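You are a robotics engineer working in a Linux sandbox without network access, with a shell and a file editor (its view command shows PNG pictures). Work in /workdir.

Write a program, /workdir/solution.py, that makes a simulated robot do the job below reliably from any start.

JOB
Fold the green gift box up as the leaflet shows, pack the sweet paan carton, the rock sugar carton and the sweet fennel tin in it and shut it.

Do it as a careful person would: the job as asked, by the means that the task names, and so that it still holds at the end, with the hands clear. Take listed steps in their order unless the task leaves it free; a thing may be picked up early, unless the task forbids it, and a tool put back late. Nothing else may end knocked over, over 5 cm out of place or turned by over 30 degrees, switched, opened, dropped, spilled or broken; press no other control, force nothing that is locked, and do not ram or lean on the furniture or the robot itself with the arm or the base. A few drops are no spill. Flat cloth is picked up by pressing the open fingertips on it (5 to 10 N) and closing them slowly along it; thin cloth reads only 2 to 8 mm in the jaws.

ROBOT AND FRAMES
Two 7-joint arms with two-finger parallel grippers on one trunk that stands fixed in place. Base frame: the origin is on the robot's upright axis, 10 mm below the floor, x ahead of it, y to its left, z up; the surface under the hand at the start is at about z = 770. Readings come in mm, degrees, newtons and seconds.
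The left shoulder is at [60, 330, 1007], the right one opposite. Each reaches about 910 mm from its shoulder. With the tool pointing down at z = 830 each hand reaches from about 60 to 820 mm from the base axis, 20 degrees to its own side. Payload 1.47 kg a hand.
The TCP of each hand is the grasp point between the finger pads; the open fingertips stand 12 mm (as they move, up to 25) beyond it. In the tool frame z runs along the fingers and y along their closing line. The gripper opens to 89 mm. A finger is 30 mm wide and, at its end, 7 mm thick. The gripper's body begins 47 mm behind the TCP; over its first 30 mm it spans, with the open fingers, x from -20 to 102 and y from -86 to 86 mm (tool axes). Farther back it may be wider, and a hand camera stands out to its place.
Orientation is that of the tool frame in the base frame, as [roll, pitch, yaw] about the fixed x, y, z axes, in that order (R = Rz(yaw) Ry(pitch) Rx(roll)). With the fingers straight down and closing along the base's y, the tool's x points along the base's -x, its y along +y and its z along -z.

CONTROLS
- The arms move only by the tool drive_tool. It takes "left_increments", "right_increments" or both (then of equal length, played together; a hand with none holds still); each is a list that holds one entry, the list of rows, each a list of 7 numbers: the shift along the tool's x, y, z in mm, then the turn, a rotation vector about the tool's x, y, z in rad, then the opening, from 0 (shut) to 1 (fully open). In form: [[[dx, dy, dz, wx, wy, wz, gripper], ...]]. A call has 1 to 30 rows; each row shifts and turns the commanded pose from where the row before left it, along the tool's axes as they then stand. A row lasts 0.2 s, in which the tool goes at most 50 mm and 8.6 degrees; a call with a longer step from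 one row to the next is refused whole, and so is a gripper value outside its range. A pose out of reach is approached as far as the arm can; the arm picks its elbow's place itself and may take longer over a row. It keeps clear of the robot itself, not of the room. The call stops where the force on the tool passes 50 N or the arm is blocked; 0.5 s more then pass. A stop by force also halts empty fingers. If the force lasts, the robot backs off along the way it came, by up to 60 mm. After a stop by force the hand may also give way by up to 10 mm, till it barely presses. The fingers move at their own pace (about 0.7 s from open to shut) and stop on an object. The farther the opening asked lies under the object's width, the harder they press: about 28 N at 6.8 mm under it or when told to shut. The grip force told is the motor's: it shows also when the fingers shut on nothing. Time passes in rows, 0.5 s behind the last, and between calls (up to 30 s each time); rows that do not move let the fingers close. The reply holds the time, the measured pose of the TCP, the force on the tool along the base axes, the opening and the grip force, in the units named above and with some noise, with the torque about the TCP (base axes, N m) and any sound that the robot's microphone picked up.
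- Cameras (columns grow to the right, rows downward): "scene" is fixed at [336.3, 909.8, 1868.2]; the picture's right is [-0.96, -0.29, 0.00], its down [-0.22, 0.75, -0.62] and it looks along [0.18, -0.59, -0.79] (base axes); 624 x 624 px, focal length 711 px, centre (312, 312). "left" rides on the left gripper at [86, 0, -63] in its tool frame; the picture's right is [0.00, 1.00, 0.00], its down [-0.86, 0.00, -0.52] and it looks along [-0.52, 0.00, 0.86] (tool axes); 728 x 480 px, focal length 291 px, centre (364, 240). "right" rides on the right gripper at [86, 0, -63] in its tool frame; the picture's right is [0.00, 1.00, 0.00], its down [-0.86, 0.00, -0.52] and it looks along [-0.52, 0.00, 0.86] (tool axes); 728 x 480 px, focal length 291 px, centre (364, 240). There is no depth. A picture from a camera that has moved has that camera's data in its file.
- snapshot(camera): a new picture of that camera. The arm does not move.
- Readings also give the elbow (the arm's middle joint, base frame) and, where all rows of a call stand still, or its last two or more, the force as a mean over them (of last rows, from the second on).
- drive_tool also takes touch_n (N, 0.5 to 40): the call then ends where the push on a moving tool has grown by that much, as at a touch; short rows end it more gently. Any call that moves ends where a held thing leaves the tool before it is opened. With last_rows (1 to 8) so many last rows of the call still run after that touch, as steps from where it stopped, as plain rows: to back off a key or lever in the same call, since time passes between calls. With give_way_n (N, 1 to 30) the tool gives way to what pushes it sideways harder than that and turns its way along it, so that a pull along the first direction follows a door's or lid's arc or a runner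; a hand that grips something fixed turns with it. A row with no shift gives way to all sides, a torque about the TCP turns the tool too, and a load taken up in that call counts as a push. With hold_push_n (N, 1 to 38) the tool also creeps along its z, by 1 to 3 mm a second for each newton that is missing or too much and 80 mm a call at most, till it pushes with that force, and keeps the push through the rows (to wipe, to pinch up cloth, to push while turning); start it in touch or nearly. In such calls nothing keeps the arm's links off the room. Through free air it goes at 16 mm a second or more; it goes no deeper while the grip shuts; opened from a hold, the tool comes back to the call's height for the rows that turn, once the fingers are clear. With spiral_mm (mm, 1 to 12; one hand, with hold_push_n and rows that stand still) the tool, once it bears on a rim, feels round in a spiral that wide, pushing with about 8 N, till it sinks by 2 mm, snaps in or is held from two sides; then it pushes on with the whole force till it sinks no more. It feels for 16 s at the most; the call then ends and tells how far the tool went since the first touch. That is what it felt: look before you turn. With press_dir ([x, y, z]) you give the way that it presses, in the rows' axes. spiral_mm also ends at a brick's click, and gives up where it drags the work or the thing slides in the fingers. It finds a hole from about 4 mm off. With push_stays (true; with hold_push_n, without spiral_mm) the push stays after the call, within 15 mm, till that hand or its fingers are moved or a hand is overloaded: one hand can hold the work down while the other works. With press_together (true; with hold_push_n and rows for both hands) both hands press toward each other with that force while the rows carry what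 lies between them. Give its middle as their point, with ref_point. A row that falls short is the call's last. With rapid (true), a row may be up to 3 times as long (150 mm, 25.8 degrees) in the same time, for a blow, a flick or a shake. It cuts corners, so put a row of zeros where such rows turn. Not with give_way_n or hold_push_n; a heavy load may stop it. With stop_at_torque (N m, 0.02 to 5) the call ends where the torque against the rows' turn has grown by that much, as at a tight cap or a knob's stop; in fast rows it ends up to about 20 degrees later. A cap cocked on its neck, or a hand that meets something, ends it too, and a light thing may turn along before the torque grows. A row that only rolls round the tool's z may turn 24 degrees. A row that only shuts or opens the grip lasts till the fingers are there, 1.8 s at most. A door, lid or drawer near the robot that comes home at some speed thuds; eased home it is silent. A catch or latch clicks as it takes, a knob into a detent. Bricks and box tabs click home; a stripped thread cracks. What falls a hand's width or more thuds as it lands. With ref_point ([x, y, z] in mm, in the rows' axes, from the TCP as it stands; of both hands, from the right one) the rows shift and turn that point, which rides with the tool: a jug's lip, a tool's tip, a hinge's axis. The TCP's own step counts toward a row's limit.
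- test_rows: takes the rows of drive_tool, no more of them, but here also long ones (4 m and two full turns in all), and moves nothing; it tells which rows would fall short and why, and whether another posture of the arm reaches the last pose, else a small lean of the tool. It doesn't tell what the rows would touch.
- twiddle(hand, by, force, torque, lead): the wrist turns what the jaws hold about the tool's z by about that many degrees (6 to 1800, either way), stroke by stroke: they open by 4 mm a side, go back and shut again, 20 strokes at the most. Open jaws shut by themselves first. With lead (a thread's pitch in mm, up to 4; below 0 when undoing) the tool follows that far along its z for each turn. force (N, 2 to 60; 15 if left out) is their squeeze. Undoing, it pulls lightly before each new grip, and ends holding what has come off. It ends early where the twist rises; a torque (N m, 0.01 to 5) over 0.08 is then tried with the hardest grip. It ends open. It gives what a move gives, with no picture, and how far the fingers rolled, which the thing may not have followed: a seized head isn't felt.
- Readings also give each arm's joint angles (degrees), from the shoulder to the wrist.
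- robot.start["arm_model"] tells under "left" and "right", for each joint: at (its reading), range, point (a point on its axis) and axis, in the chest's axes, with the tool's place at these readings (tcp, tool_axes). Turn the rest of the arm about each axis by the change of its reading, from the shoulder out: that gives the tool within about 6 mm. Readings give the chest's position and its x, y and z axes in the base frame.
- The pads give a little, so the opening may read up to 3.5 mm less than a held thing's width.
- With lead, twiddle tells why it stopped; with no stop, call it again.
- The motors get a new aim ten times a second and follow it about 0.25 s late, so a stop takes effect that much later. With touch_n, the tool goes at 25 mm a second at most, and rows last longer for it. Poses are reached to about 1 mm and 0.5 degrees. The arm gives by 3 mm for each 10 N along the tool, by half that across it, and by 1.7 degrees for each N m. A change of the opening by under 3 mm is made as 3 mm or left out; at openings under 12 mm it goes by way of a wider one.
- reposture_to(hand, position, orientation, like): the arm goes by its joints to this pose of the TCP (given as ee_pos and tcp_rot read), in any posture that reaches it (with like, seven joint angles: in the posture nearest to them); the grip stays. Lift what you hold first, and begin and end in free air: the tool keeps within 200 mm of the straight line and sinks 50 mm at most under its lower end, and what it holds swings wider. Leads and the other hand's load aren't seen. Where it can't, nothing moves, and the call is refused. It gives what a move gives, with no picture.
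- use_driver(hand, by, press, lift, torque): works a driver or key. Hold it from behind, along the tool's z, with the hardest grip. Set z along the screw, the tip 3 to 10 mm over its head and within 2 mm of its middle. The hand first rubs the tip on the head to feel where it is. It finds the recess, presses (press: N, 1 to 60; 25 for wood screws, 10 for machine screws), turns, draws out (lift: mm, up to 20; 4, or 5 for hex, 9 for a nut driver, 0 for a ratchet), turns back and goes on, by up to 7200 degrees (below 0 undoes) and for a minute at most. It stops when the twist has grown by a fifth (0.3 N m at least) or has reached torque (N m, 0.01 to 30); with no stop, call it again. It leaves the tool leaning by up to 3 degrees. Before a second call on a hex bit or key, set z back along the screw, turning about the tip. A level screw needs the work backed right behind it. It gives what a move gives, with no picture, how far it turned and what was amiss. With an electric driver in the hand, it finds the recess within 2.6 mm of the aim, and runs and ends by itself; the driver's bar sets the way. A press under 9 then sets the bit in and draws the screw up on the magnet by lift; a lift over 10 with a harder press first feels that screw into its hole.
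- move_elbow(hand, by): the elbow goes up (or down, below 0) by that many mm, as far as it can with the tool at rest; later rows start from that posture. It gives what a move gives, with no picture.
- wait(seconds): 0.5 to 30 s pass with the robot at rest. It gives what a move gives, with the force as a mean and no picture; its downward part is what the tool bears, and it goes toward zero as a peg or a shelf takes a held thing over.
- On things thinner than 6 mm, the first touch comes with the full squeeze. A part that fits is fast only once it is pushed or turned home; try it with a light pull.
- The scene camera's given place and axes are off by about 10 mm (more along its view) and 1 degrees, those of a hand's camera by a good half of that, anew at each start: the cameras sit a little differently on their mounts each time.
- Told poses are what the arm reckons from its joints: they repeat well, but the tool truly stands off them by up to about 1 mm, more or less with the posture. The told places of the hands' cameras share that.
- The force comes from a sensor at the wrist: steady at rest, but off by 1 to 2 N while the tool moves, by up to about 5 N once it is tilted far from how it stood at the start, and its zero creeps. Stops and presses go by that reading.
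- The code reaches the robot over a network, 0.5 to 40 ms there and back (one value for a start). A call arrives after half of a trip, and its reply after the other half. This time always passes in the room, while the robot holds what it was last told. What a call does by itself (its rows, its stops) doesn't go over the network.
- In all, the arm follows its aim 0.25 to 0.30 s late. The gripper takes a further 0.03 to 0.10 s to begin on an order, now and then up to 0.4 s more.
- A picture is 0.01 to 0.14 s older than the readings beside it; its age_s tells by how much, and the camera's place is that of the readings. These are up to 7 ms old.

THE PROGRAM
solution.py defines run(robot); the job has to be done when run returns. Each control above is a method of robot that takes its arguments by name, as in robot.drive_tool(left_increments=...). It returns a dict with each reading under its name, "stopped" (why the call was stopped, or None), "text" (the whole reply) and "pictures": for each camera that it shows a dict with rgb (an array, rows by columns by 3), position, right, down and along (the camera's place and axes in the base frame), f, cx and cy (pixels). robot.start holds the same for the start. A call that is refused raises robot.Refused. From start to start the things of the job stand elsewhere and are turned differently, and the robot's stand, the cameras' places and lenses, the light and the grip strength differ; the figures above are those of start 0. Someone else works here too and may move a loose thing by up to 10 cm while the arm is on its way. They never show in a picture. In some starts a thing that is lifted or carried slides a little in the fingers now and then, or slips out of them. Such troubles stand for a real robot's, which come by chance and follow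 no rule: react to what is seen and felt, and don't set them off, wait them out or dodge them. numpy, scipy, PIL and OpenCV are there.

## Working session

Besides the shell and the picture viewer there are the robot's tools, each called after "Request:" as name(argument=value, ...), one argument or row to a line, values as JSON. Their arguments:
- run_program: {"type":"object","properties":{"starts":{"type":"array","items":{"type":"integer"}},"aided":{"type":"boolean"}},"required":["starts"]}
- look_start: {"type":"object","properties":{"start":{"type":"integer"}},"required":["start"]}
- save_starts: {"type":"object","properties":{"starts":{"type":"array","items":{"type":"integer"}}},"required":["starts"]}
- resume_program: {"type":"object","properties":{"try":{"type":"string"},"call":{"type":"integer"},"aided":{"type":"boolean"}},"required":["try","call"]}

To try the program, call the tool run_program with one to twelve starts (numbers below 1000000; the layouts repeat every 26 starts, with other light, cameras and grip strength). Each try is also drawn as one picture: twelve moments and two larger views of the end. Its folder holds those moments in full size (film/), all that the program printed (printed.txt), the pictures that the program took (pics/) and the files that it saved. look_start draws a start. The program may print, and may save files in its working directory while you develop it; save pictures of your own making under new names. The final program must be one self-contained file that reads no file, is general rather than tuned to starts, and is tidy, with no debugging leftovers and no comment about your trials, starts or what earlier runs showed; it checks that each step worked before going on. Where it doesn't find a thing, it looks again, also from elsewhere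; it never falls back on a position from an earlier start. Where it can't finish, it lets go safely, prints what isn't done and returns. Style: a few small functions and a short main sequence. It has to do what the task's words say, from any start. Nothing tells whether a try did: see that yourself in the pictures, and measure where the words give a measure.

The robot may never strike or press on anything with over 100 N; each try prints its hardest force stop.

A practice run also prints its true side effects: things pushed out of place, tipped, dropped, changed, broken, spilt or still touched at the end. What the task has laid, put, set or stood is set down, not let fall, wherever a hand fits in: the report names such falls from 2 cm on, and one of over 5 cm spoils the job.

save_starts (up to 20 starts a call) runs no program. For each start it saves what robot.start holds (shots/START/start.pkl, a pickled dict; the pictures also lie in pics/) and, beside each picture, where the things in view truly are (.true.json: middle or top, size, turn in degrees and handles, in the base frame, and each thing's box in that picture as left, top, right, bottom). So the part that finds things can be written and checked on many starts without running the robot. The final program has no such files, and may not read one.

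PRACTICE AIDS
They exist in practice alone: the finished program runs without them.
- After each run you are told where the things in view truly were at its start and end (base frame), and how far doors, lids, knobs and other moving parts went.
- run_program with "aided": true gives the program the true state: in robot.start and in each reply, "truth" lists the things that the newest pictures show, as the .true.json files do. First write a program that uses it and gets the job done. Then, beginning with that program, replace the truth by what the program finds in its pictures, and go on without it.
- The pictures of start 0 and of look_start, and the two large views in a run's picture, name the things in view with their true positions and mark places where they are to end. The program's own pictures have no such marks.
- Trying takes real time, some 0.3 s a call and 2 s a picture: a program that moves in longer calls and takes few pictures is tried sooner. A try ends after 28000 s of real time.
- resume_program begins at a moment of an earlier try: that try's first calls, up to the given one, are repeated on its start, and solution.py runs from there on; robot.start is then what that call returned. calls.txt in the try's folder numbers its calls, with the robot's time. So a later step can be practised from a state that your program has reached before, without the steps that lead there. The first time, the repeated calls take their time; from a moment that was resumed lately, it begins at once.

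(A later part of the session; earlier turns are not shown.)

Request:
run_program(
  starts=[40,28,32,37,42,46],
  aided=true,
)

```text
start 40: the program ran to its end; ended at 602 s after 313 calls; force stops 0; side effects: none; picture: runs/053_start40/film.png
truly, at the start (base frame, mm): green gift box middle [669.0, 254.0, 769.0], turned 50.0 degrees; sweet paan carton middle [572.0, -111.0, 786.0], turned 62.0 degrees; green gift box inside top [668.0, 255.0, 771.0], turned 50.0 degrees; rock sugar carton middle [638.0, -163.0, 786.0], turned 62.0 degrees; sweet fennel tin middle [680.0, -63.0, 786.0], turned 62.0 degrees; green gift box left lid wing middle [462.0, 304.0, 769.0], turned to 0.0 degrees (shut 90.0, open 0.0); green gift box left back ear middle [528.0, 235.0, 769.0], turned to 0.0 degrees (shut 90.0, open 0.0); sweets board middle [624.0, -99.0, 772.0], turned 62.0 degrees; green gift box lid middle [526.0, 375.0, 769.0], turned to 0.0 degrees (shut 90.0, open 0.0); green gift box left side middle [601.0, 173.0, 769.0], turned to -0.0 degrees (shut 90.0, open 0.0); green gift box back wall middle [596.0, 316.0, 769.0], turned to -0.0 degrees (shut 90.0, open 0.0); green gift box lid flap middle [461.0, 431.0, 769.0], turned to 0.0 degrees (shut 90.0, open 0.0); green gift box left front ear middle [675.0, 110.0, 769.0], turned to -0.0 degrees (shut 90.0, open 0.0); green gift box right lid wing middle [586.0, 450.0, 769.0], turned to 0.0 degrees (shut 90.0, open 0.0); green gift box right back ear middle [665.0, 397.0, 769.0], turned to 0.0 degrees (shut 90.0, open 0.0)
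truly, at the end (base frame, mm): green gift box middle [495.0, 136.0, 769.0], turned 10.0 degrees; green gift box inside top [495.0, 138.0, 771.0], turned 10.0 degrees; green gift box wall top middle [507.0, 68.0, 819.0], turned to 77.9 degrees (shut 90.0, open 0.0); green gift box front wall middle [508.0, 65.0, 794.0], turned to 89.6 degrees (shut 90.0, open 0.0); green gift box inner wall middle [506.0, 72.0, 796.0], turned to 101.1 degrees (shut 90.0, open 0.0); green gift box lid flap middle [506.0, 76.0, 794.0], turned to 87.5 degrees (shut 90.0, open 0.0); green gift box back wall middle [483.0, 207.0, 794.0], turned to 89.4 degrees (shut 90.0, open 0.0); green gift box right front ear middle [559.0, 78.0, 794.0], turned to 89.6 degrees (shut 90.0, open 0.0); green gift box lid middle [494.0, 141.0, 816.0], turned to 92.6 degrees (shut 90.0, open 0.0); green gift box left lid wing middle [419.0, 126.0, 798.0], turned to 90.4 degrees (shut 90.0, open 0.0); green gift box left side middle [415.0, 122.0, 794.0], turned to 89.4 degrees (shut 90.0, open 0.0); sweets board middle [624.0, -100.0, 772.0], turned 62.0 degrees; green gift box right lid wing middle [571.0, 152.0, 797.0], turned to 88.4 degrees (shut 90.0, open 0.0); green gift box right side middle [576.0, 150.0, 794.0], turned to 89.4 degrees (shut 90.0, open 0.0); steel cup of fennel seeds middle [869.0, -75.0, 788.0], turned -86.0 degrees
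truly, parts that move: green gift box left lid wing turns from 90 (shut) to 0 (open) degrees: 0 at the start, 0 to 162.6 on the way, 90.4 at the end; green gift box left back ear turns from 90 (shut) to 0 (open) degrees: 0 at the start, -33.5 to 168.8 on the way, 89.5 at the end; green gift box lid turns from 90 (shut) to 0 (open) degrees: 0 at the start, -0.4 to 92.6 on the way, 92.6 at the end; green gift box left side turns from 90 (shut) to 0 (open) degrees: -0 at the start, -0 to 148.2 on the way, 89.4 at the end; green gift box back wall turns from 90 (shut) to 0 (open) degrees: -0 at the start, -0.4 to 90.5 on the way, 89.4 at the end; green gift box lid flap turns from 90 (shut) to 0 (open) degrees: 0 at the start, 0 to 103.5 on the way, 87.5 at the end; green gift box left front ear turns from 90 (shut) to 0 (open) degrees: -0 at the start, -33.6 to 169.6 on the way, 89.6 at the end; green gift box right lid wing turns from 90 (shut) to 0 (open) degrees: 0 at the start, 0 to 159.7 on the way, 88.4 at the end
The gift box is folded, packed and shut.

start 28: the program ran to its end; ended at 676 s after 350 calls; force stops 0; side effects: none; picture: runs/053_start28/film.png
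truly, at the start (base frame, mm): green gift box middle [552.0, 244.0, 764.0], turned -177.0 degrees; sweet paan carton middle [480.0, -248.0, 781.0], turned 130.0 degrees; green gift box inside top [552.0, 242.0, 766.0], turned -177.0 degrees; rock sugar carton middle [552.0, -207.0, 781.0], turned 130.0 degrees; sweet fennel tin middle [475.0, -131.0, 781.0], turned 130.0 degrees; sweets board middle [488.0, -195.0, 767.0], turned 130.0 degrees; green gift box right back ear middle [451.0, 143.0, 764.0], turned to 0.0 degrees (shut 90.0, open 0.0); green gift box lid flap middle [565.0, -29.0, 764.0], turned to 0.0 degrees (shut 90.0, open 0.0); green gift box right side middle [446.0, 239.0, 764.0], turned to -0.0 degrees (shut 90.0, open 0.0); green gift box right lid wing middle [466.0, 49.0, 764.0], turned to 0.0 degrees (shut 90.0, open 0.0); green gift box right front ear middle [442.0, 336.0, 764.0], turned to -0.0 degrees (shut 90.0, open 0.0); green gift box back wall middle [557.0, 148.0, 764.0], turned to -0.0 degrees (shut 90.0, open 0.0); green gift box lid middle [561.0, 57.0, 764.0], turned to 0.0 degrees (shut 90.0, open 0.0); green gift box front wall middle [548.0, 340.0, 764.0], turned to -0.0 degrees (shut 90.0, open 0.0); green gift box left lid wing middle [656.0, 58.0, 764.0], turned to 0.0 degrees (shut 90.0, open 0.0); green gift box wall top middle [546.0, 368.0, 764.0], turned to -0.0 degrees (shut 90.0, open 0.0)
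truly, at the end (base frame, mm): green gift box middle [479.0, 147.0, 764.0], turned 10.0 degrees; green gift box inside top [478.0, 149.0, 766.0], turned 10.0 degrees; green gift box wall top middle [490.0, 80.0, 814.0], turned to 87.3 degrees (shut 90.0, open 0.0); green gift box front wall middle [491.0, 76.0, 789.0], turned to 89.4 degrees (shut 90.0, open 0.0); green gift box inner wall middle [490.0, 83.0, 789.0], turned to 91.9 degrees (shut 90.0, open 0.0); green gift box lid flap middle [489.0, 87.0, 788.0], turned to 85.9 degrees (shut 90.0, open 0.0); green gift box back wall middle [467.0, 218.0, 789.0], turned to 88.5 degrees (shut 90.0, open 0.0); green gift box right front ear middle [542.0, 88.0, 789.0], turned to 89.6 degrees (shut 90.0, open 0.0); green gift box lid middle [478.0, 153.0, 810.0], turned to 94.0 degrees (shut 90.0, open 0.0); green gift box left lid wing middle [402.0, 138.0, 792.0], turned to 90.0 degrees (shut 90.0, open 0.0); green gift box left side middle [398.0, 133.0, 789.0], turned to 89.5 degrees (shut 90.0, open 0.0); sweets board middle [488.0, -196.0, 767.0], turned 130.0 degrees; green gift box right lid wing middle [554.0, 164.0, 792.0], turned to 89.2 degrees (shut 90.0, open 0.0); green gift box right side middle [559.0, 161.0, 789.0], turned to 89.6 degrees (shut 90.0, open 0.0); fresh betel leaf middle [724.0, 553.0, 767.0], its own corners [[701.0, 496.0, 767.0], [758.0, 502.0, 767.0], [728.0, 618.0, 767.0], [724.0, 618.0, 767.0]], 100% lying open; steel cup of fennel seeds middle [787.0, -152.0, 783.0], turned -90.0 degrees
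truly, parts that move: green gift box right back ear turns from 90 (shut) to 0 (open) degrees: 0 at the start, -28.6 to 169.2 on the way, 89.7 at the end; green gift box lid flap turns from 90 (shut) to 0 (open) degrees: 0 at the start, 0 to 105.9 on the way, 85.9 at the end; green gift box right side turns from 90 (shut) to 0 (open) degrees: -0 at the start, -0 to 147 on the way, 89.6 at the end; green gift box right lid wing turns from 90 (shut) to 0 (open) degrees: 0 at the start, 0 to 161.3 on the way, 89.2 at the end; green gift box right front ear turns from 90 (shut) to 0 (open) degrees: -0 at the start, -28.7 to 171.9 on the way, 89.6 at the end; green gift box back wall turns from 90 (shut) to 0 (open) degrees: -0 at the start, -0.7 to 90.5 on the way, 88.5 at the end; green gift box lid turns from 90 (shut) to 0 (open) degrees: 0 at the start, -0.4 to 94 on the way, 94 at the end; green gift box front wall turns from 90 (shut) to 0 (open) degrees: -0 at the start, -0 to 90.6 on the way, 89.4 at the end
The gift box is folded, packed and shut.

start 32: the program ran to its end; ended at 641 s after 327 calls; force stops 0; side effects: none; picture: runs/053_start32/film.png
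truly, at the start (base frame, mm): green gift box middle [684.0, 100.0, 753.0], turned 29.0 degrees; sweet paan carton middle [530.0, -213.0, 770.0], turned 52.0 degrees; green gift box inside top [683.0, 102.0, 755.0], turned 29.0 degrees; rock sugar carton middle [585.0, -275.0, 770.0], turned 52.0 degrees; sweet fennel tin middle [644.0, -184.0, 770.0], turned 52.0 degrees; green gift box left lid wing middle [509.0, 221.0, 753.0], turned to 0.0 degrees (shut 90.0, open 0.0); green gift box left back ear middle [545.0, 133.0, 753.0], turned to 0.0 degrees (shut 90.0, open 0.0); green gift box left side middle [591.0, 49.0, 753.0], turned to -0.0 degrees (shut 90.0, open 0.0); green gift box lid middle [594.0, 264.0, 753.0], turned to 0.0 degrees (shut 90.0, open 0.0); green gift box back wall middle [638.0, 184.0, 753.0], turned to -0.0 degrees (shut 90.0, open 0.0); green gift box lid flap middle [552.0, 340.0, 753.0], turned to 0.0 degrees (shut 90.0, open 0.0); green gift box left front ear middle [638.0, -36.0, 753.0], turned to -0.0 degrees (shut 90.0, open 0.0); green gift box right lid wing middle [676.0, 313.0, 753.0], turned to 0.0 degrees (shut 90.0, open 0.0); sweets board middle [583.0, -210.0, 756.0], turned 52.0 degrees; green gift box right back ear middle [731.0, 235.0, 753.0], turned to 0.0 degrees (shut 90.0, open 0.0); green gift box front wall middle [731.0, 16.0, 753.0], turned to -0.0 degrees (shut 90.0, open 0.0)
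truly, at the end (base frame, mm): green gift box middle [529.0, 105.0, 753.0], turned 10.0 degrees; green gift box inside top [528.0, 106.0, 755.0], turned 10.0 degrees; green gift box wall top middle [540.0, 37.0, 802.0], turned to 87.8 degrees (shut 90.0, open 0.0); green gift box front wall middle [541.0, 34.0, 778.0], turned to 89.4 degrees (shut 90.0, open 0.0); green gift box inner wall middle [540.0, 41.0, 778.0], turned to 91.4 degrees (shut 90.0, open 0.0); green gift box lid flap middle [539.0, 45.0, 778.0], turned to 85.6 degrees (shut 90.0, open 0.0); green gift box back wall middle [516.0, 176.0, 778.0], turned to 87.8 degrees (shut 90.0, open 0.0); green gift box right front ear middle [592.0, 46.0, 778.0], turned to 89.6 degrees (shut 90.0, open 0.0); green gift box lid middle [527.0, 111.0, 800.0], turned to 94.1 degrees (shut 90.0, open 0.0); green gift box left lid wing middle [452.0, 96.0, 781.0], turned to 90.8 degrees (shut 90.0, open 0.0); green gift box left side middle [448.0, 91.0, 778.0], turned to 89.5 degrees (shut 90.0, open 0.0); sweets board middle [583.0, -210.0, 756.0], turned 52.0 degrees; green gift box right lid wing middle [604.0, 122.0, 781.0], turned to 88.6 degrees (shut 90.0, open 0.0); green gift box right side middle [609.0, 119.0, 778.0], turned to 89.5 degrees (shut 90.0, open 0.0); steel cup of fennel seeds middle [869.0, -180.0, 772.0], turned -92.0 degrees; fresh betel leaf middle [838.0, 526.0, 756.0], its own corners [[812.0, 471.0, 756.0], [870.0, 474.0, 756.0], [844.0, 591.0, 756.0], [841.0, 591.0, 756.0]], 100% lying open
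truly, parts that move: green gift box left lid wing turns from 90 (shut) to 0 (open) degrees: 0 at the start, 0 to 163.4 on the way, 90.8 at the end; green gift box left back ear turns from 90 (shut) to 0 (open) degrees: 0 at the start, -38.1 to 167.8 on the way, 89.5 at the end; green gift box left side turns from 90 (shut) to 0 (open) degrees: -0 at the start, -0 to 149.3 on the way, 89.5 at the end; green gift box lid turns from 90 (shut) to 0 (open) degrees: 0 at the start, -0.1 to 94.1 on the way, 94.1 at the end; green gift box back wall turns from 90 (shut) to 0 (open) degrees: -0 at the start, -0.8 to 90.5 on the way, 87.8 at the end; green gift box lid flap turns from 90 (shut) to 0 (open) degrees: 0 at the start, 0 to 105 on the way, 85.6 at the end; green gift box left front ear turns from 90 (shut) to 0 (open) degrees: -0 at the start, -38.1 to 166.8 on the way, 89.6 at the end; green gift box right lid wing turns from 90 (shut) to 0 (open) degrees: 0 at the start, 0 to 159.8 on the way, 88.6 at the end
The gift box is folded, packed and shut.

start 37: the program ran to its end; ended at 614 s after 315 calls; force stops 0; side effects: none; picture: runs/053_start37/film.png
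truly, at the start (base frame, mm): green gift box middle [595.0, 251.0, 765.0], turned -128.0 degrees; sweet paan carton middle [500.0, 21.0, 782.0], turned -116.0 degrees; green gift box inside top [597.0, 250.0, 766.0], turned -128.0 degrees; rock sugar carton middle [433.0, 71.0, 781.0], turned -116.0 degrees; sweet fennel tin middle [394.0, -31.0, 781.0], turned -116.0 degrees; green gift box wall top middle [497.0, 327.0, 765.0], turned to -0.0 degrees (shut 90.0, open 0.0); green gift box inner wall middle [475.0, 344.0, 765.0], turned to 0.0 degrees (shut 90.0, open 0.0); green gift box front wall middle [519.0, 310.0, 765.0], turned to -0.0 degrees (shut 90.0, open 0.0); green gift box right front ear middle [453.0, 227.0, 765.0], turned to -0.0 degrees (shut 90.0, open 0.0); green gift box left front ear middle [583.0, 394.0, 765.0], turned to -0.0 degrees (shut 90.0, open 0.0); green gift box right side middle [530.0, 167.0, 765.0], turned to -0.0 degrees (shut 90.0, open 0.0); green gift box left side middle [660.0, 335.0, 765.0], turned to -0.0 degrees (shut 90.0, open 0.0); sweets board middle [449.0, 7.0, 767.0], turned -116.0 degrees; green gift box back wall middle [671.0, 192.0, 765.0], turned to -0.0 degrees (shut 90.0, open 0.0); green gift box right back ear middle [606.0, 108.0, 765.0], turned to 0.0 degrees (shut 90.0, open 0.0); green gift box left back ear middle [736.0, 276.0, 765.0], turned to 0.0 degrees (shut 90.0, open 0.0)
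truly, at the end (base frame, mm): green gift box inside top [398.0, 232.0, 766.0], turned 0.0 degrees; green gift box wall top middle [398.0, 162.0, 814.0], turned to 85.8 degrees (shut 90.0, open 0.0); green gift box front wall middle [398.0, 159.0, 789.0], turned to 89.4 degrees (shut 90.0, open 0.0); green gift box inner wall middle [398.0, 166.0, 790.0], turned to 93.4 degrees (shut 90.0, open 0.0); green gift box lid flap middle [398.0, 170.0, 789.0], turned to 86.7 degrees (shut 90.0, open 0.0); green gift box right front ear middle [450.0, 162.0, 790.0], turned to 89.6 degrees (shut 90.0, open 0.0); sweets board middle [448.0, 7.0, 767.0], turned -116.0 degrees; green gift box back wall middle [398.0, 303.0, 789.0], turned to 88.9 degrees (shut 90.0, open 0.0); green gift box right back ear middle [453.0, 299.0, 790.0], turned to 89.5 degrees (shut 90.0, open 0.0); green gift box lid middle [398.0, 237.0, 811.0], turned to 93.3 degrees (shut 90.0, open 0.0); green gift box left lid wing middle [321.0, 235.0, 793.0], turned to 89.7 degrees (shut 90.0, open 0.0); green gift box left side middle [316.0, 231.0, 789.0], turned to 89.5 degrees (shut 90.0, open 0.0); green gift box right lid wing middle [476.0, 234.0, 793.0], turned to 87.8 degrees (shut 90.0, open 0.0); green gift box right side middle [480.0, 230.0, 789.0], turned to 89.5 degrees (shut 90.0, open 0.0); fresh betel leaf middle [723.0, 655.0, 768.0], its own corners [[697.0, 600.0, 768.0], [755.0, 604.0, 768.0], [729.0, 721.0, 768.0], [726.0, 720.0, 768.0]], 100% lying open; steel cup of fennel seeds middle [759.0, -51.0, 783.0], turned -92.0 degrees
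truly, parts that move: green gift box wall top turns from 90 (shut) to 0 (open) degrees: -0 at the start, -0 to 91.1 on the way, 85.8 at the end; green gift box inner wall turns from 90 (shut) to 0 (open) degrees: 0 at the start, 0 to 122.2 on the way, 93.4 at the end; green gift box front wall turns from 90 (shut) to 0 (open) degrees: -0 at the start, -0 to 90.6 on the way, 89.4 at the end; green gift box right front ear turns from 90 (shut) to 0 (open) degrees: -0 at the start, -44.3 to 172 on the way, 89.6 at the end; green gift box left front ear turns from 90 (shut) to 0 (open) degrees: -0 at the start, -27.9 to 167.1 on the way, 89.6 at the end; green gift box right side turns from 90 (shut) to 0 (open) degrees: -0 at the start, -0 to 150.8 on the way, 89.5 at the end; green gift box left side turns from 90 (shut) to 0 (open) degrees: -0 at the start, -0 to 146.7 on the way, 89.5 at the end; green gift box back wall turns from 90 (shut) to 0 (open) degrees: -0 at the start, -0.8 to 90.5 on the way, 88.9 at the end
The gift box is folded, packed and shut.

start 42: the program ran to its end; ended at 354 s after 178 calls; force stops 0; side effects: none; picture: runs/053_start42/film.png
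truly, at the start (base frame, mm): green gift box middle [549.0, 304.0, 754.0], turned -102.0 degrees; sweet paan carton middle [628.0, -7.0, 771.0], turned -141.0 degrees; green gift box inside top [551.0, 304.0, 755.0], turned -102.0 degrees; rock sugar carton middle [589.0, 67.0, 770.0], turned -141.0 degrees; sweet fennel tin middle [511.0, -9.0, 770.0], turned -141.0 degrees; green gift box front wall middle [455.0, 325.0, 754.0], turned to -0.0 degrees (shut 90.0, open 0.0); green gift box wall top middle [428.0, 331.0, 754.0], turned to -0.0 degrees (shut 90.0, open 0.0); green gift box left front ear middle [476.0, 429.0, 754.0], turned to -0.0 degrees (shut 90.0, open 0.0); green gift box inner wall middle [401.0, 336.0, 754.0], turned to 0.0 degrees (shut 90.0, open 0.0); green gift box left side middle [571.0, 408.0, 754.0], turned to -0.0 degrees (shut 90.0, open 0.0); green gift box right front ear middle [431.0, 221.0, 754.0], turned to -0.0 degrees (shut 90.0, open 0.0); sweets board middle [576.0, 3.0, 756.0], turned -141.0 degrees; green gift box right side middle [527.0, 201.0, 754.0], turned to -0.0 degrees (shut 90.0, open 0.0); green gift box back wall middle [643.0, 284.0, 754.0], turned to -0.0 degrees (shut 90.0, open 0.0); green gift box left back ear middle [665.0, 388.0, 754.0], turned to 0.0 degrees (shut 90.0, open 0.0); green gift box right back ear middle [620.0, 181.0, 754.0], turned to 0.0 degrees (shut 90.0, open 0.0)
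truly, at the end (base frame, mm): green gift box middle [627.0, 214.0, 754.0], turned 55.0 degrees; sweet paan carton middle [628.0, -7.0, 771.0], turned -141.0 degrees; green gift box inside top [625.0, 215.0, 755.0], turned 55.0 degrees; rock sugar carton middle [589.0, 67.0, 770.0], turned -141.0 degrees; sweet fennel tin middle [511.0, -9.0, 770.0], turned -141.0 degrees; green gift box right lid wing middle [545.0, 389.0, 823.0], turned to 0.1 degrees (shut 90.0, open 0.0); green gift box lid flap middle [434.0, 351.0, 871.0], turned to 0.0 degrees (shut 90.0, open 0.0); sweets board middle [576.0, 3.0, 756.0], turned -141.0 degrees; green gift box lid middle [492.0, 310.0, 821.0], turned to -0.0 degrees (shut 90.0, open 0.0); green gift box right back ear middle [602.0, 298.0, 778.0], turned to 89.2 degrees (shut 90.0, open 0.0); green gift box left side middle [580.0, 148.0, 778.0], turned to 89.7 degrees (shut 90.0, open 0.0); green gift box back wall middle [552.0, 267.0, 768.0], turned to 35.7 degrees (shut 90.0, open 0.0); green gift box right side middle [674.0, 281.0, 778.0], turned to 89.7 degrees (shut 90.0, open 0.0); fresh betel leaf middle [665.0, 746.0, 757.0], its own corners [[647.0, 688.0, 756.0], [704.0, 700.0, 757.0], [661.0, 812.0, 756.0], [658.0, 811.0, 756.0]], 100% lying open; side plate middle [759.0, -239.0, 762.0], turned -84.0 degrees; green gift box wall top middle [683.0, 175.0, 803.0], turned to 90.5 degrees (shut 90.0, open 0.0)
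truly, parts that move: green gift box front wall turns from 90 (shut) to 0 (open) degrees: -0 at the start, -0 to 90.6 on the way, 89.4 at the end; green gift box wall top turns from 90 (shut) to 0 (open) degrees: -0 at the start, -0 to 94.2 on the way, 90.5 at the end; green gift box left front ear turns from 90 (shut) to 0 (open) degrees: -0 at the start, -27.9 to 169.1 on the way, 89.6 at the end; green gift box inner wall turns from 90 (shut) to 0 (open) degrees: 0 at the start, 0 to 122 on the way, 88.6 at the end; green gift box left side turns from 90 (shut) to 0 (open) degrees: -0 at the start, -0 to 146.7 on the way, 89.7 at the end; green gift box right front ear turns from 90 (shut) to 0 (open) degrees: -0 at the start, -38.8 to 167 on the way, 89.6 at the end; green gift box right side turns from 90 (shut) to 0 (open) degrees: -0 at the start, -0 to 149.4 on the way, 89.7 at the end; green gift box back wall turns from 90 (shut) to 0 (open) degrees: -0 at the start, -0.7 to 79.5 on the way, 35.7 at the end
Stopped: the back wall doesn't fold. Not done: fold back, fold wings and flap, set upright, pack, shut

start 46: the program ran to its end; ended at 645 s after 327 calls; force stops 0; side effects: none; picture: runs/053_start46/film.png
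truly, at the start (base frame, mm): green gift box middle [594.0, 232.0, 766.0], turned -87.0 degrees; sweet paan carton middle [695.0, -54.0, 783.0], turned -159.0 degrees; green gift box inside top [596.0, 232.0, 767.0], turned -87.0 degrees; rock sugar carton middle [679.0, 28.0, 782.0], turned -159.0 degrees; sweet fennel tin middle [582.0, -21.0, 782.0], turned -159.0 degrees; green gift box left front ear middle [490.0, 332.0, 766.0], turned to -0.0 degrees (shut 90.0, open 0.0); green gift box left side middle [588.0, 338.0, 766.0], turned to -0.0 degrees (shut 90.0, open 0.0); green gift box wall top middle [470.0, 225.0, 766.0], turned to -0.0 degrees (shut 90.0, open 0.0); green gift box inner wall middle [442.0, 223.0, 766.0], turned to 0.0 degrees (shut 90.0, open 0.0); green gift box front wall middle [498.0, 226.0, 766.0], turned to -0.0 degrees (shut 90.0, open 0.0); green gift box left back ear middle [683.0, 343.0, 766.0], turned to 0.0 degrees (shut 90.0, open 0.0); green gift box right front ear middle [503.0, 120.0, 766.0], turned to -0.0 degrees (shut 90.0, open 0.0); green gift box back wall middle [690.0, 238.0, 766.0], turned to -0.0 degrees (shut 90.0, open 0.0); green gift box right side middle [600.0, 126.0, 766.0], turned to -0.0 degrees (shut 90.0, open 0.0); green gift box left lid wing middle [778.0, 338.0, 766.0], turned to 0.0 degrees (shut 90.0, open 0.0); sweets board middle [648.0, -29.0, 768.0], turned -159.0 degrees
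truly, at the end (base frame, mm): green gift box middle [496.0, 130.0, 766.0], turned 10.0 degrees; green gift box inside top [495.0, 132.0, 767.0], turned 10.0 degrees; green gift box wall top middle [508.0, 63.0, 815.0], turned to 86.3 degrees (shut 90.0, open 0.0); green gift box front wall middle [508.0, 60.0, 791.0], turned to 89.4 degrees (shut 90.0, open 0.0); green gift box inner wall middle [507.0, 67.0, 791.0], turned to 92.8 degrees (shut 90.0, open 0.0); green gift box lid flap middle [506.0, 71.0, 790.0], turned to 85.2 degrees (shut 90.0, open 0.0); green gift box back wall middle [483.0, 202.0, 791.0], turned to 87.5 degrees (shut 90.0, open 0.0); green gift box right front ear middle [559.0, 72.0, 791.0], turned to 89.6 degrees (shut 90.0, open 0.0); green gift box lid middle [494.0, 137.0, 813.0], turned to 94.5 degrees (shut 90.0, open 0.0); green gift box left lid wing middle [419.0, 122.0, 794.0], turned to 89.9 degrees (shut 90.0, open 0.0); green gift box left side middle [415.0, 116.0, 791.0], turned to 89.6 degrees (shut 90.0, open 0.0); sweets board middle [648.0, -30.0, 768.0], turned -159.0 degrees; green gift box right lid wing middle [571.0, 148.0, 794.0], turned to 88.7 degrees (shut 90.0, open 0.0); green gift box right side middle [576.0, 145.0, 791.0], turned to 89.7 degrees (shut 90.0, open 0.0); steel cup of fennel seeds middle [868.0, -47.0, 784.0], turned -85.0 degrees
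truly, parts that move: green gift box left front ear turns from 90 (shut) to 0 (open) degrees: -0 at the start, -32.9 to 170.1 on the way, 89.6 at the end; green gift box left side turns from 90 (shut) to 0 (open) degrees: -0 at the start, -0 to 148 on the way, 89.6 at the end; green gift box wall top turns from 90 (shut) to 0 (open) degrees: -0 at the start, -0 to 94.3 on the way, 86.3 at the end; green gift box inner wall turns from 90 (shut) to 0 (open) degrees: 0 at the start, 0 to 121.5 on the way, 92.8 at the end; green gift box front wall turns from 90 (shut) to 0 (open) degrees: -0 at the start, -0 to 90.6 on the way, 89.4 at the end; green gift box left back ear turns from 90 (shut) to 0 (open) degrees: 0 at the start, -32.8 to 165.9 on the way, 89.4 at the end; green gift box right front ear turns from 90 (shut) to 0 (open) degrees: -0 at the start, -29.5 to 166.4 on the way, 89.6 at the end; green gift box back wall turns from 90 (shut) to 0 (open) degrees: -0 at the start, -0.3 to 90.5 on the way, 87.5 at the end
The gift box is folded, packed and shut.
```

```bash
cd /workdir; ./sm 53
```

```text
##### 053_start28
fold_front  !! ['stopped in row 3 (left hand): the held thing left the tool; the commanded pose is now the measured one']
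fold_front  !! ['stopped in row 3 (left hand): the held thing left the tool; the commanded pose is now the measured one']
fold_back 402s SEE 0.98 [0, 0] [635. 208.4 762.4] 54.7 err[15. -9.6] -0.3 f91 t88 i92 b42 l0 rs91 ls90 | Fwall:89 [620, 218, 812] y55 t42 top:89
s_and_flap 459s SEE 0.97 [0, 0] [634.4 209. 762.4] 55.0 err[14.4 -10.] -0.0 f90 t88 i92 b42 l0 f47 rs90 rw90 ls90 | flap:47
s_and_flap 495s SEE 0.90 [0, 0] [634.1 209.2 762.4] 55.0 err[14.1 -9.8] 0.0 f90 t88 i92 b42 l0 f46 rs90 rw90 ls89 lw90 |
pack low 555s SEE rock sugar 0.00 [551.5 -206. 770.4] 219.8 err[73.5 -4.] 89.8 |
##### 053_start32
fold_back 389s SEE 0.99 [0, 0] [718.1 151.5 751.9] -305.1 err[15.1 -10.5] -0.1 f89 t88 i92 b42 l0 rs90 ls90 | Fwall:89 [703, 162, 800] y55 t41 in:90 top:90
s_and_flap 444s SEE 0.98 [0, 0] [717.9 152.3 751.9] -304.6 err[14.9 -10.7] 0.4 f89 t88 i92 b42 l0 f47 rs90 rw89 ls89 | flap:47
s_and_flap 479s SEE 0.90 [0, 0] [717.8 152.6 751.9] -304.6 err[14.8 -10.4] 0.4 f89 t88 i92 b42 l0 f46 rs90 rw89 ls89 lw91 |
##### 053_start37
fold_front  !! ['stopped in row 3 (left hand): the held thing left the tool; the commanded pose is now the measured one']
fold_front  !! ['stopped in row 3 (right hand): the arm was blocked; the commanded pose is now the measured one']
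fold_front  !! ['heard: click, click', 'stopped in row 7 (left hand): the held thing left the tool; the commanded pose is now the measured one']
fold_back 357s SEE 0.98 [0, 0] [573.2 180.8 762.8] 45.7 err[14.2 -12.2] 0.7 f90 t88 i92 b43 l1 rs92 ls91 | Fwall:89 [559, 193, 813] y45 t42 top:87
s_and_flap 412s SEE 0.92 [0, 0] [572.7 181.1 762.8] 46.0 err[13.7 -11.9] 1.0 f90 t88 i92 b42 l1 f47 rs92 rw89 ls91 | flap:48
s_and_flap 448s SEE 0.92 [0, 0] [571.9 181. 762.8] 45.5 err[12.9 -12.] 0.5 f90 t88 i92 b42 l1 f46 rs91 rw90 ls91 lw92 | [559, 193, 812] y45 t42
pack match 0.51 15 473s SEE sweet fenn 1.00 [392.8 -33. 770.8] 353.5 err[-1.2 -2.] -70.5 |
pack match 0.54 15 502s SEE sweet fenn 1.00 [392.9 -32.4 770.8] 350.7 err[-1.1 -1.4] -73.3 |
pack match 0.52 15 536s SEE sweet fenn 1.00 [392.8 -32.6 770.8] 355.4 err[-1.2 -1.6] -68.6 |
##### 053_start40
fold_front  !! ['stopped in row 3 (left hand): the held thing left the tool; the commanded pose is now the measured one']
fold_front  !! ['stopped in row 3 (left hand): the held thing left the tool; the commanded pose is now the measured one']
fold_back 348s SEE 0.97 [0, 0] [669.8 175.9 767.5] 55.0 err[15.8 -11.1] 0.0 f90 t88 i92 b43 l0 rs91 ls90 | [654, 187, 817] y55 t42 in:100 top:80
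s_and_flap 403s SEE 0.95 [0, 0] [669.6 176.6 767.5] 55.4 err[15.6 -10.4] 0.4 f90 t88 i92 b42 l0 f48 rs90 rw90 ls89 | flap:48
s_and_flap 438s SEE 0.84 [0, 0] [669.3 176.7 767.5] 55.3 err[15.3 -10.3] 0.3 f90 t88 i92 b42 l0 f47 rs90 rw90 ls89 lw90 |
##### 053_start42
fold_front  !! ['heard: click, click', 'stopped in row 3 (left hand): the held thing left the tool; the commanded pose is now the measured one']
fold_back  !! ['left hand out of reach, approached as far as the arm can: row 8 (row 8: joint 1, 6 at its end (1 is at the shoulder); short by 10.0 mm and 4.0 degrees)']
fold_back  !! ['left hand out of reach, approached as far as the arm can: row 1 (row 1: joint 1, 6 at its end (1 is at the shoulder); short by 12.0 mm and 5.0 degrees)']
fold_back  !! ['left hand out of reach, approached as far as the arm can: row 1 (row 1: joint 1, 6 at its end (1 is at the shoulder); short by 20.0 mm and 1.0 degrees)']
fold_back 339s SEE 0.62 [183, 4883] [627.8 213.8 751.1] 55.4 err[0.8 -0.2] 0.4 f89 t88 i92 b2 l3 rs90 ls90 | Bwall:36 Fwall:89 [627, 214, 754] y55 t0 top:90
fold_back 339s SEE 0.63 [163, 4815] [628.1 213.3 751.1] 55.7 err[1.1 -0.7] 0.7 f90 t88 i92 b3 l3 rs90 ls90 |
fold_back 343s SEE 0.62 [0, 3715] [628.6 210.7 751.1] 55.3 err[1.6 -3.3] 0.3 f91 t88 i92 b-3 l1 rs88 ls92 |
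fold_back 343s SEE 0.57 [0, 2739] [626.4 213.4 751.1] 53.6 err[-0.6 -0.6] -1.4 f89 t88 i92 b3 l3 rs89 ls92 |
fold_back 348s SEE 0.44 [4020, 116] [628.1 213.4 751.1] 55.6 err[1.1 -0.6] 0.6 f89 t88 i92 b1 l2 rs88 ls92 |
fold_back 348s SEE 0.47 [4059, 126] [627.5 214.5 751.1] 55.6 err[0.5 0.5] 0.6 f88 t88 i92 b0 l2 rs88 ls91 |
fold_back Stopped: the back wall doesn't fold. Not done: fold back, fold wings and flap, set upright, pack, shut
##### 053_start46
fold_front  !! ['stopped in row 3 (left hand): the held thing left the tool; the commanded pose is now the measured one']
fold_back 362s SEE 0.99 [0, 0] [670.4 177.7 764.3] 55.0 err[16.4 -11.3] -0.0 f90 t87 i92 b42 l1 rs91 ls90 | Fwall:89 [654, 189, 814] y55 t42 top:88
s_and_flap 417s SEE 0.98 [0, 0] [669.7 178.8 764.3] 55.5 err[15.7 -11.2] 0.5 f90 t87 i92 b42 l1 f47 rs91 rw89 ls89 | [654, 190, 814] y55 t42 flap:49
s_and_flap 453s SEE 0.88 [0, 0] [669. 178.9 764.3] 55.4 err[15. -11.1] 0.4 f90 t87 i92 b41 l1 f46 rs91 rw90 ls89 lw90 |
et_upright 475s SEE 0.77 [0, 0] [495.9 129.2 764.3] 10.4 err[0.9 -2.8] 0.4 f90 t88 i92 b39 l-1 f48 rs91 rw91 ls90 lw91 | Fwall:89 Lwing:90 [495, 132, 766] y10 t0 top:86
pack low 482s SEE sweet paan 0.02 [695.6 -56.8 772.3] 201.8 err[22.6 -24.8] -1.2 |
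pack 489s SEE 0.76 [0, 0] [496. 129.3 764.3] 10.2 err[1. -2.7] 0.2 f90 t88 i92 b39 l-1 f49 rs91 rw92 ls90 lw90 |
pack 525s SEE 0.76 [0, 0] [495.9 129.2 764.3] 10.1 err[0.9 -2.8] 0.1 f90 t89 i92 b39 l-1 f50 rs91 rw91 ls90 lw89 |
pack 555s SEE 0.76 [0, 0] [495.3 129. 764.3] 10.2 err[0.3 -3.] 0.2 f90 t89 i92 b39 l-1 f50 rs91 rw91 ls90 lw90 |
pack 596s SEE 0.77 [0, 0] [495. 129.1 764.3] 10.2 err[-0. -2.9] 0.2 f90 t90 i92 b39 l-2 f51 rs91 rw91 ls90 lw90 |
```

```bash
cd /workdir; mkdir -p keep/053 && cp dev/{lib,eye,bench,job,main}.py keep/053/
sed -i "s/step!='find_things'/step not in ('find_things','fold_back','fold_wings_and_flap')/; s/elif step=='shut' and/elif/; s/if l.startswith('=='): step=l.split()\[1\]/if '== ' in l: step=l.split('== ')[1].split()[0]/" sm
for d in runs/05[23]_*; do echo $d $(grep -A3 "== fold_back" $d/log.txt | grep spot | cut -c1-32) $(grep -A1 " tipped " $d/log.txt | tail -1); done; for s in 40 37 28; do W=150 ./lg 53 $s " rolled " 9 | grep -v "^==\|spot"; done; grep -h reposture runs/053_start42/log.txt
```

```text
runs/052_start36 spot [438.6 724. 144. 55. ] [ [-80.8 113.4 72.8 126.4 -68.9 1.2 40.2]
runs/052_start40 spot [306.1 668. 176. 55. ] [ [ 41.9 33.4 -57.9 140.7 127.5 102.5 -58.3]
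runs/052_start49 spot [1564.1 680. 256. 65. [-92.2 60.5 75.5 137.3 97.2 30.5 -86.3]
runs/053_start28 spot [246.6 636. 208. 55. ] [ [-106.2 107.8 67.3 145.9 -49.9 7.7 21.6]
runs/053_start32 spot [421. 716. 152. 55.] [ 0 [-83.7 114.2 72.4 128. -68.5 3.2 39. ]
runs/053_start37 spot [243.6 572. 180. 45. ] [ [ 65.4 -108.4 -112.5 149.3 -39.2 23.4 11.6]
runs/053_start40 spot [306.9 668. 176. 55. ] [ [ 42.7 34.1 -58.6 140.8 127.8 103.2 -58. ]
runs/053_start42 spot [248.6 636. 208. 55. ] [ [-175.3 -48.2 152. 124.3 -63.7 -94.9 110.9]
runs/053_start46 spot [307.2 668. 176. 55. ] [ [-96.3 114.3 69.1 137.4 -70.6 7.4 39.5]
260s rolled l[528.9 211.1 811.3] F[-6.9 -0.5 22.6] w35.2 r[466.4 149.7 773.6] F[-1.7 -2.9 21.9] Fwall:89 LFear:89 Lside:83 in:105 top:22
263s deep l[527.4 206.2 791.3] F[-9.1 -9.5 16.] w36.8 LFear:90 Lside:86 RFear:90 Rside:86 [487, 162, 769] y125 t0 in:113 top:43
 !! ['stopped in row 3 (left hand): the held thing left the tool; the commanded pose is now the measured one']
266s shut l[533.3 215.3 784.7] F[2.4 1.6 1.3] w9.3 Fwall:91 Lside:88 Rside:88 [487, 163, 769] y125 t0 in:122 top:57
 !! ['stopped in row 3 (left hand): the held thing left the tool; the commanded pose is now the measured one']
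281s pressed l[532.5 214.4 783.6] F[2.2 1.8 -0.2] w10.9 r[571.1 157.1 821.9] F[1.7 -3.5 37.3] Fwall:90 [487, 162, 769] y125 t0 in:108 top:70
 !! ['heard: click, click']
294s pressed l[532.3 214.3 783.6] F[1.6 1.1 -1.6] w9.6 r[569. 155.6 820.7] F[1.3 -4.2 36.7] Lside:89 Rside:89 [486, 162, 769] y125 t0 in:97 top:83
306s SEE 0.92 [0, 0] [487. 162.1 767.5] 125.2 err[1. 0.1] 0.2 f90 t88 i92 b0 l1 rs90 ls90 | top:82
281s rolled l[493.4 308.5 803.2] F[-3.8 -2.2 16.3] w34.6 r[419.5 254.7 768.8] F[-1.7 -2.7 22.3] Fwall:89 LFear:90 RFear:89 Rside:84 in:103 top:32
284s deep l[492.7 308. 781.2] F[-3.2 -1.8 5.2] w31.7 Lside:86 RFear:90 Rside:86 in:112 top:46
 !! ['stopped in row 3 (left hand): the held thing left the tool; the commanded pose is now the measured one']
288s shut l[497.4 311.2 778.2] F[-0.3 0.3 -0.5] w9.3 Fwall:91 Lside:88 Rside:88 [444, 266, 765] y115 t0 in:122 top:57
 !! ['stopped in row 3 (right hand): the arm was blocked; the commanded pose is now the measured one']
 !! ['heard: click, click', 'stopped in row 7 (left hand): the held thing left the tool; the commanded pose is now the measured one']
305s pressed l[497. 310.7 778.4] F[0.7 0.9 -0.7] w9.6 r[523. 246.6 815.3] F[4.7 -5.1 30.] Fwall:90 Lside:89 Rside:89 [444, 265, 765] y115 t0 in:90 top
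317s SEE 0.96 [0, 0] [443.1 266.5 762.8] 115.9 err[-0.9 1.5] 0.9 f90 t88 i92 b-1 l2 rs90 ls90 | Fwall:89
327s rolled l[512.6 220.1 805.1] F[-7.5 -0.5 21.5] w35.5 r[441.5 169.3 768.8] F[-2.4 -2.6 22.4] Fwall:89 LFear:90 RFear:89 Rside:83 in:105 top:24
329s deep l[511.7 219. 782.1] F[-4.3 -3.8 7.9] w31.6 Lside:86 RFear:90 Rside:86 in:112 top:42
 !! ['stopped in row 3 (left hand): the held thing left the tool; the commanded pose is now the measured one']
333s shut l[516.1 223.8 777.6] F[0.3 0. 0.] w9.2 Fwall:91 Lside:88 Rside:88 [462, 179, 764] y115 t0 in:122 top:57
 !! ['stopped in row 3 (left hand): the held thing left the tool; the commanded pose is now the measured one']
 !! ['heard: click, click']
349s pressed l[515.5 224.1 778.2] F[1. 1.8 0.1] w9.6 r[542.9 160. 814.9] F[3. -4.2 34.8] Fwall:90 Lside:89 Rside:89 [462, 178, 764] y115 t0 in:90 top:
361s SEE 0.96 [0, 0] [462.8 180.4 762.4] 114.8 err[0.8 1.4] -0.2 f91 t88 i92 b-1 l3 rs91 ls91 | Fwall:89 Lside:90 Rside:90 [462, 179, 764] y115 t0 in:
reposture left [  91.5  -50.9  -68.3  116.5  -46.3   88.5 -144.8]
reposture right [  31.1    5.2    6.4  101.4   -0.6   73.4 -142.3]
reposture left [-152.7  -49.3  107.7   70.1 -127.4  -73.7  157.9]
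```

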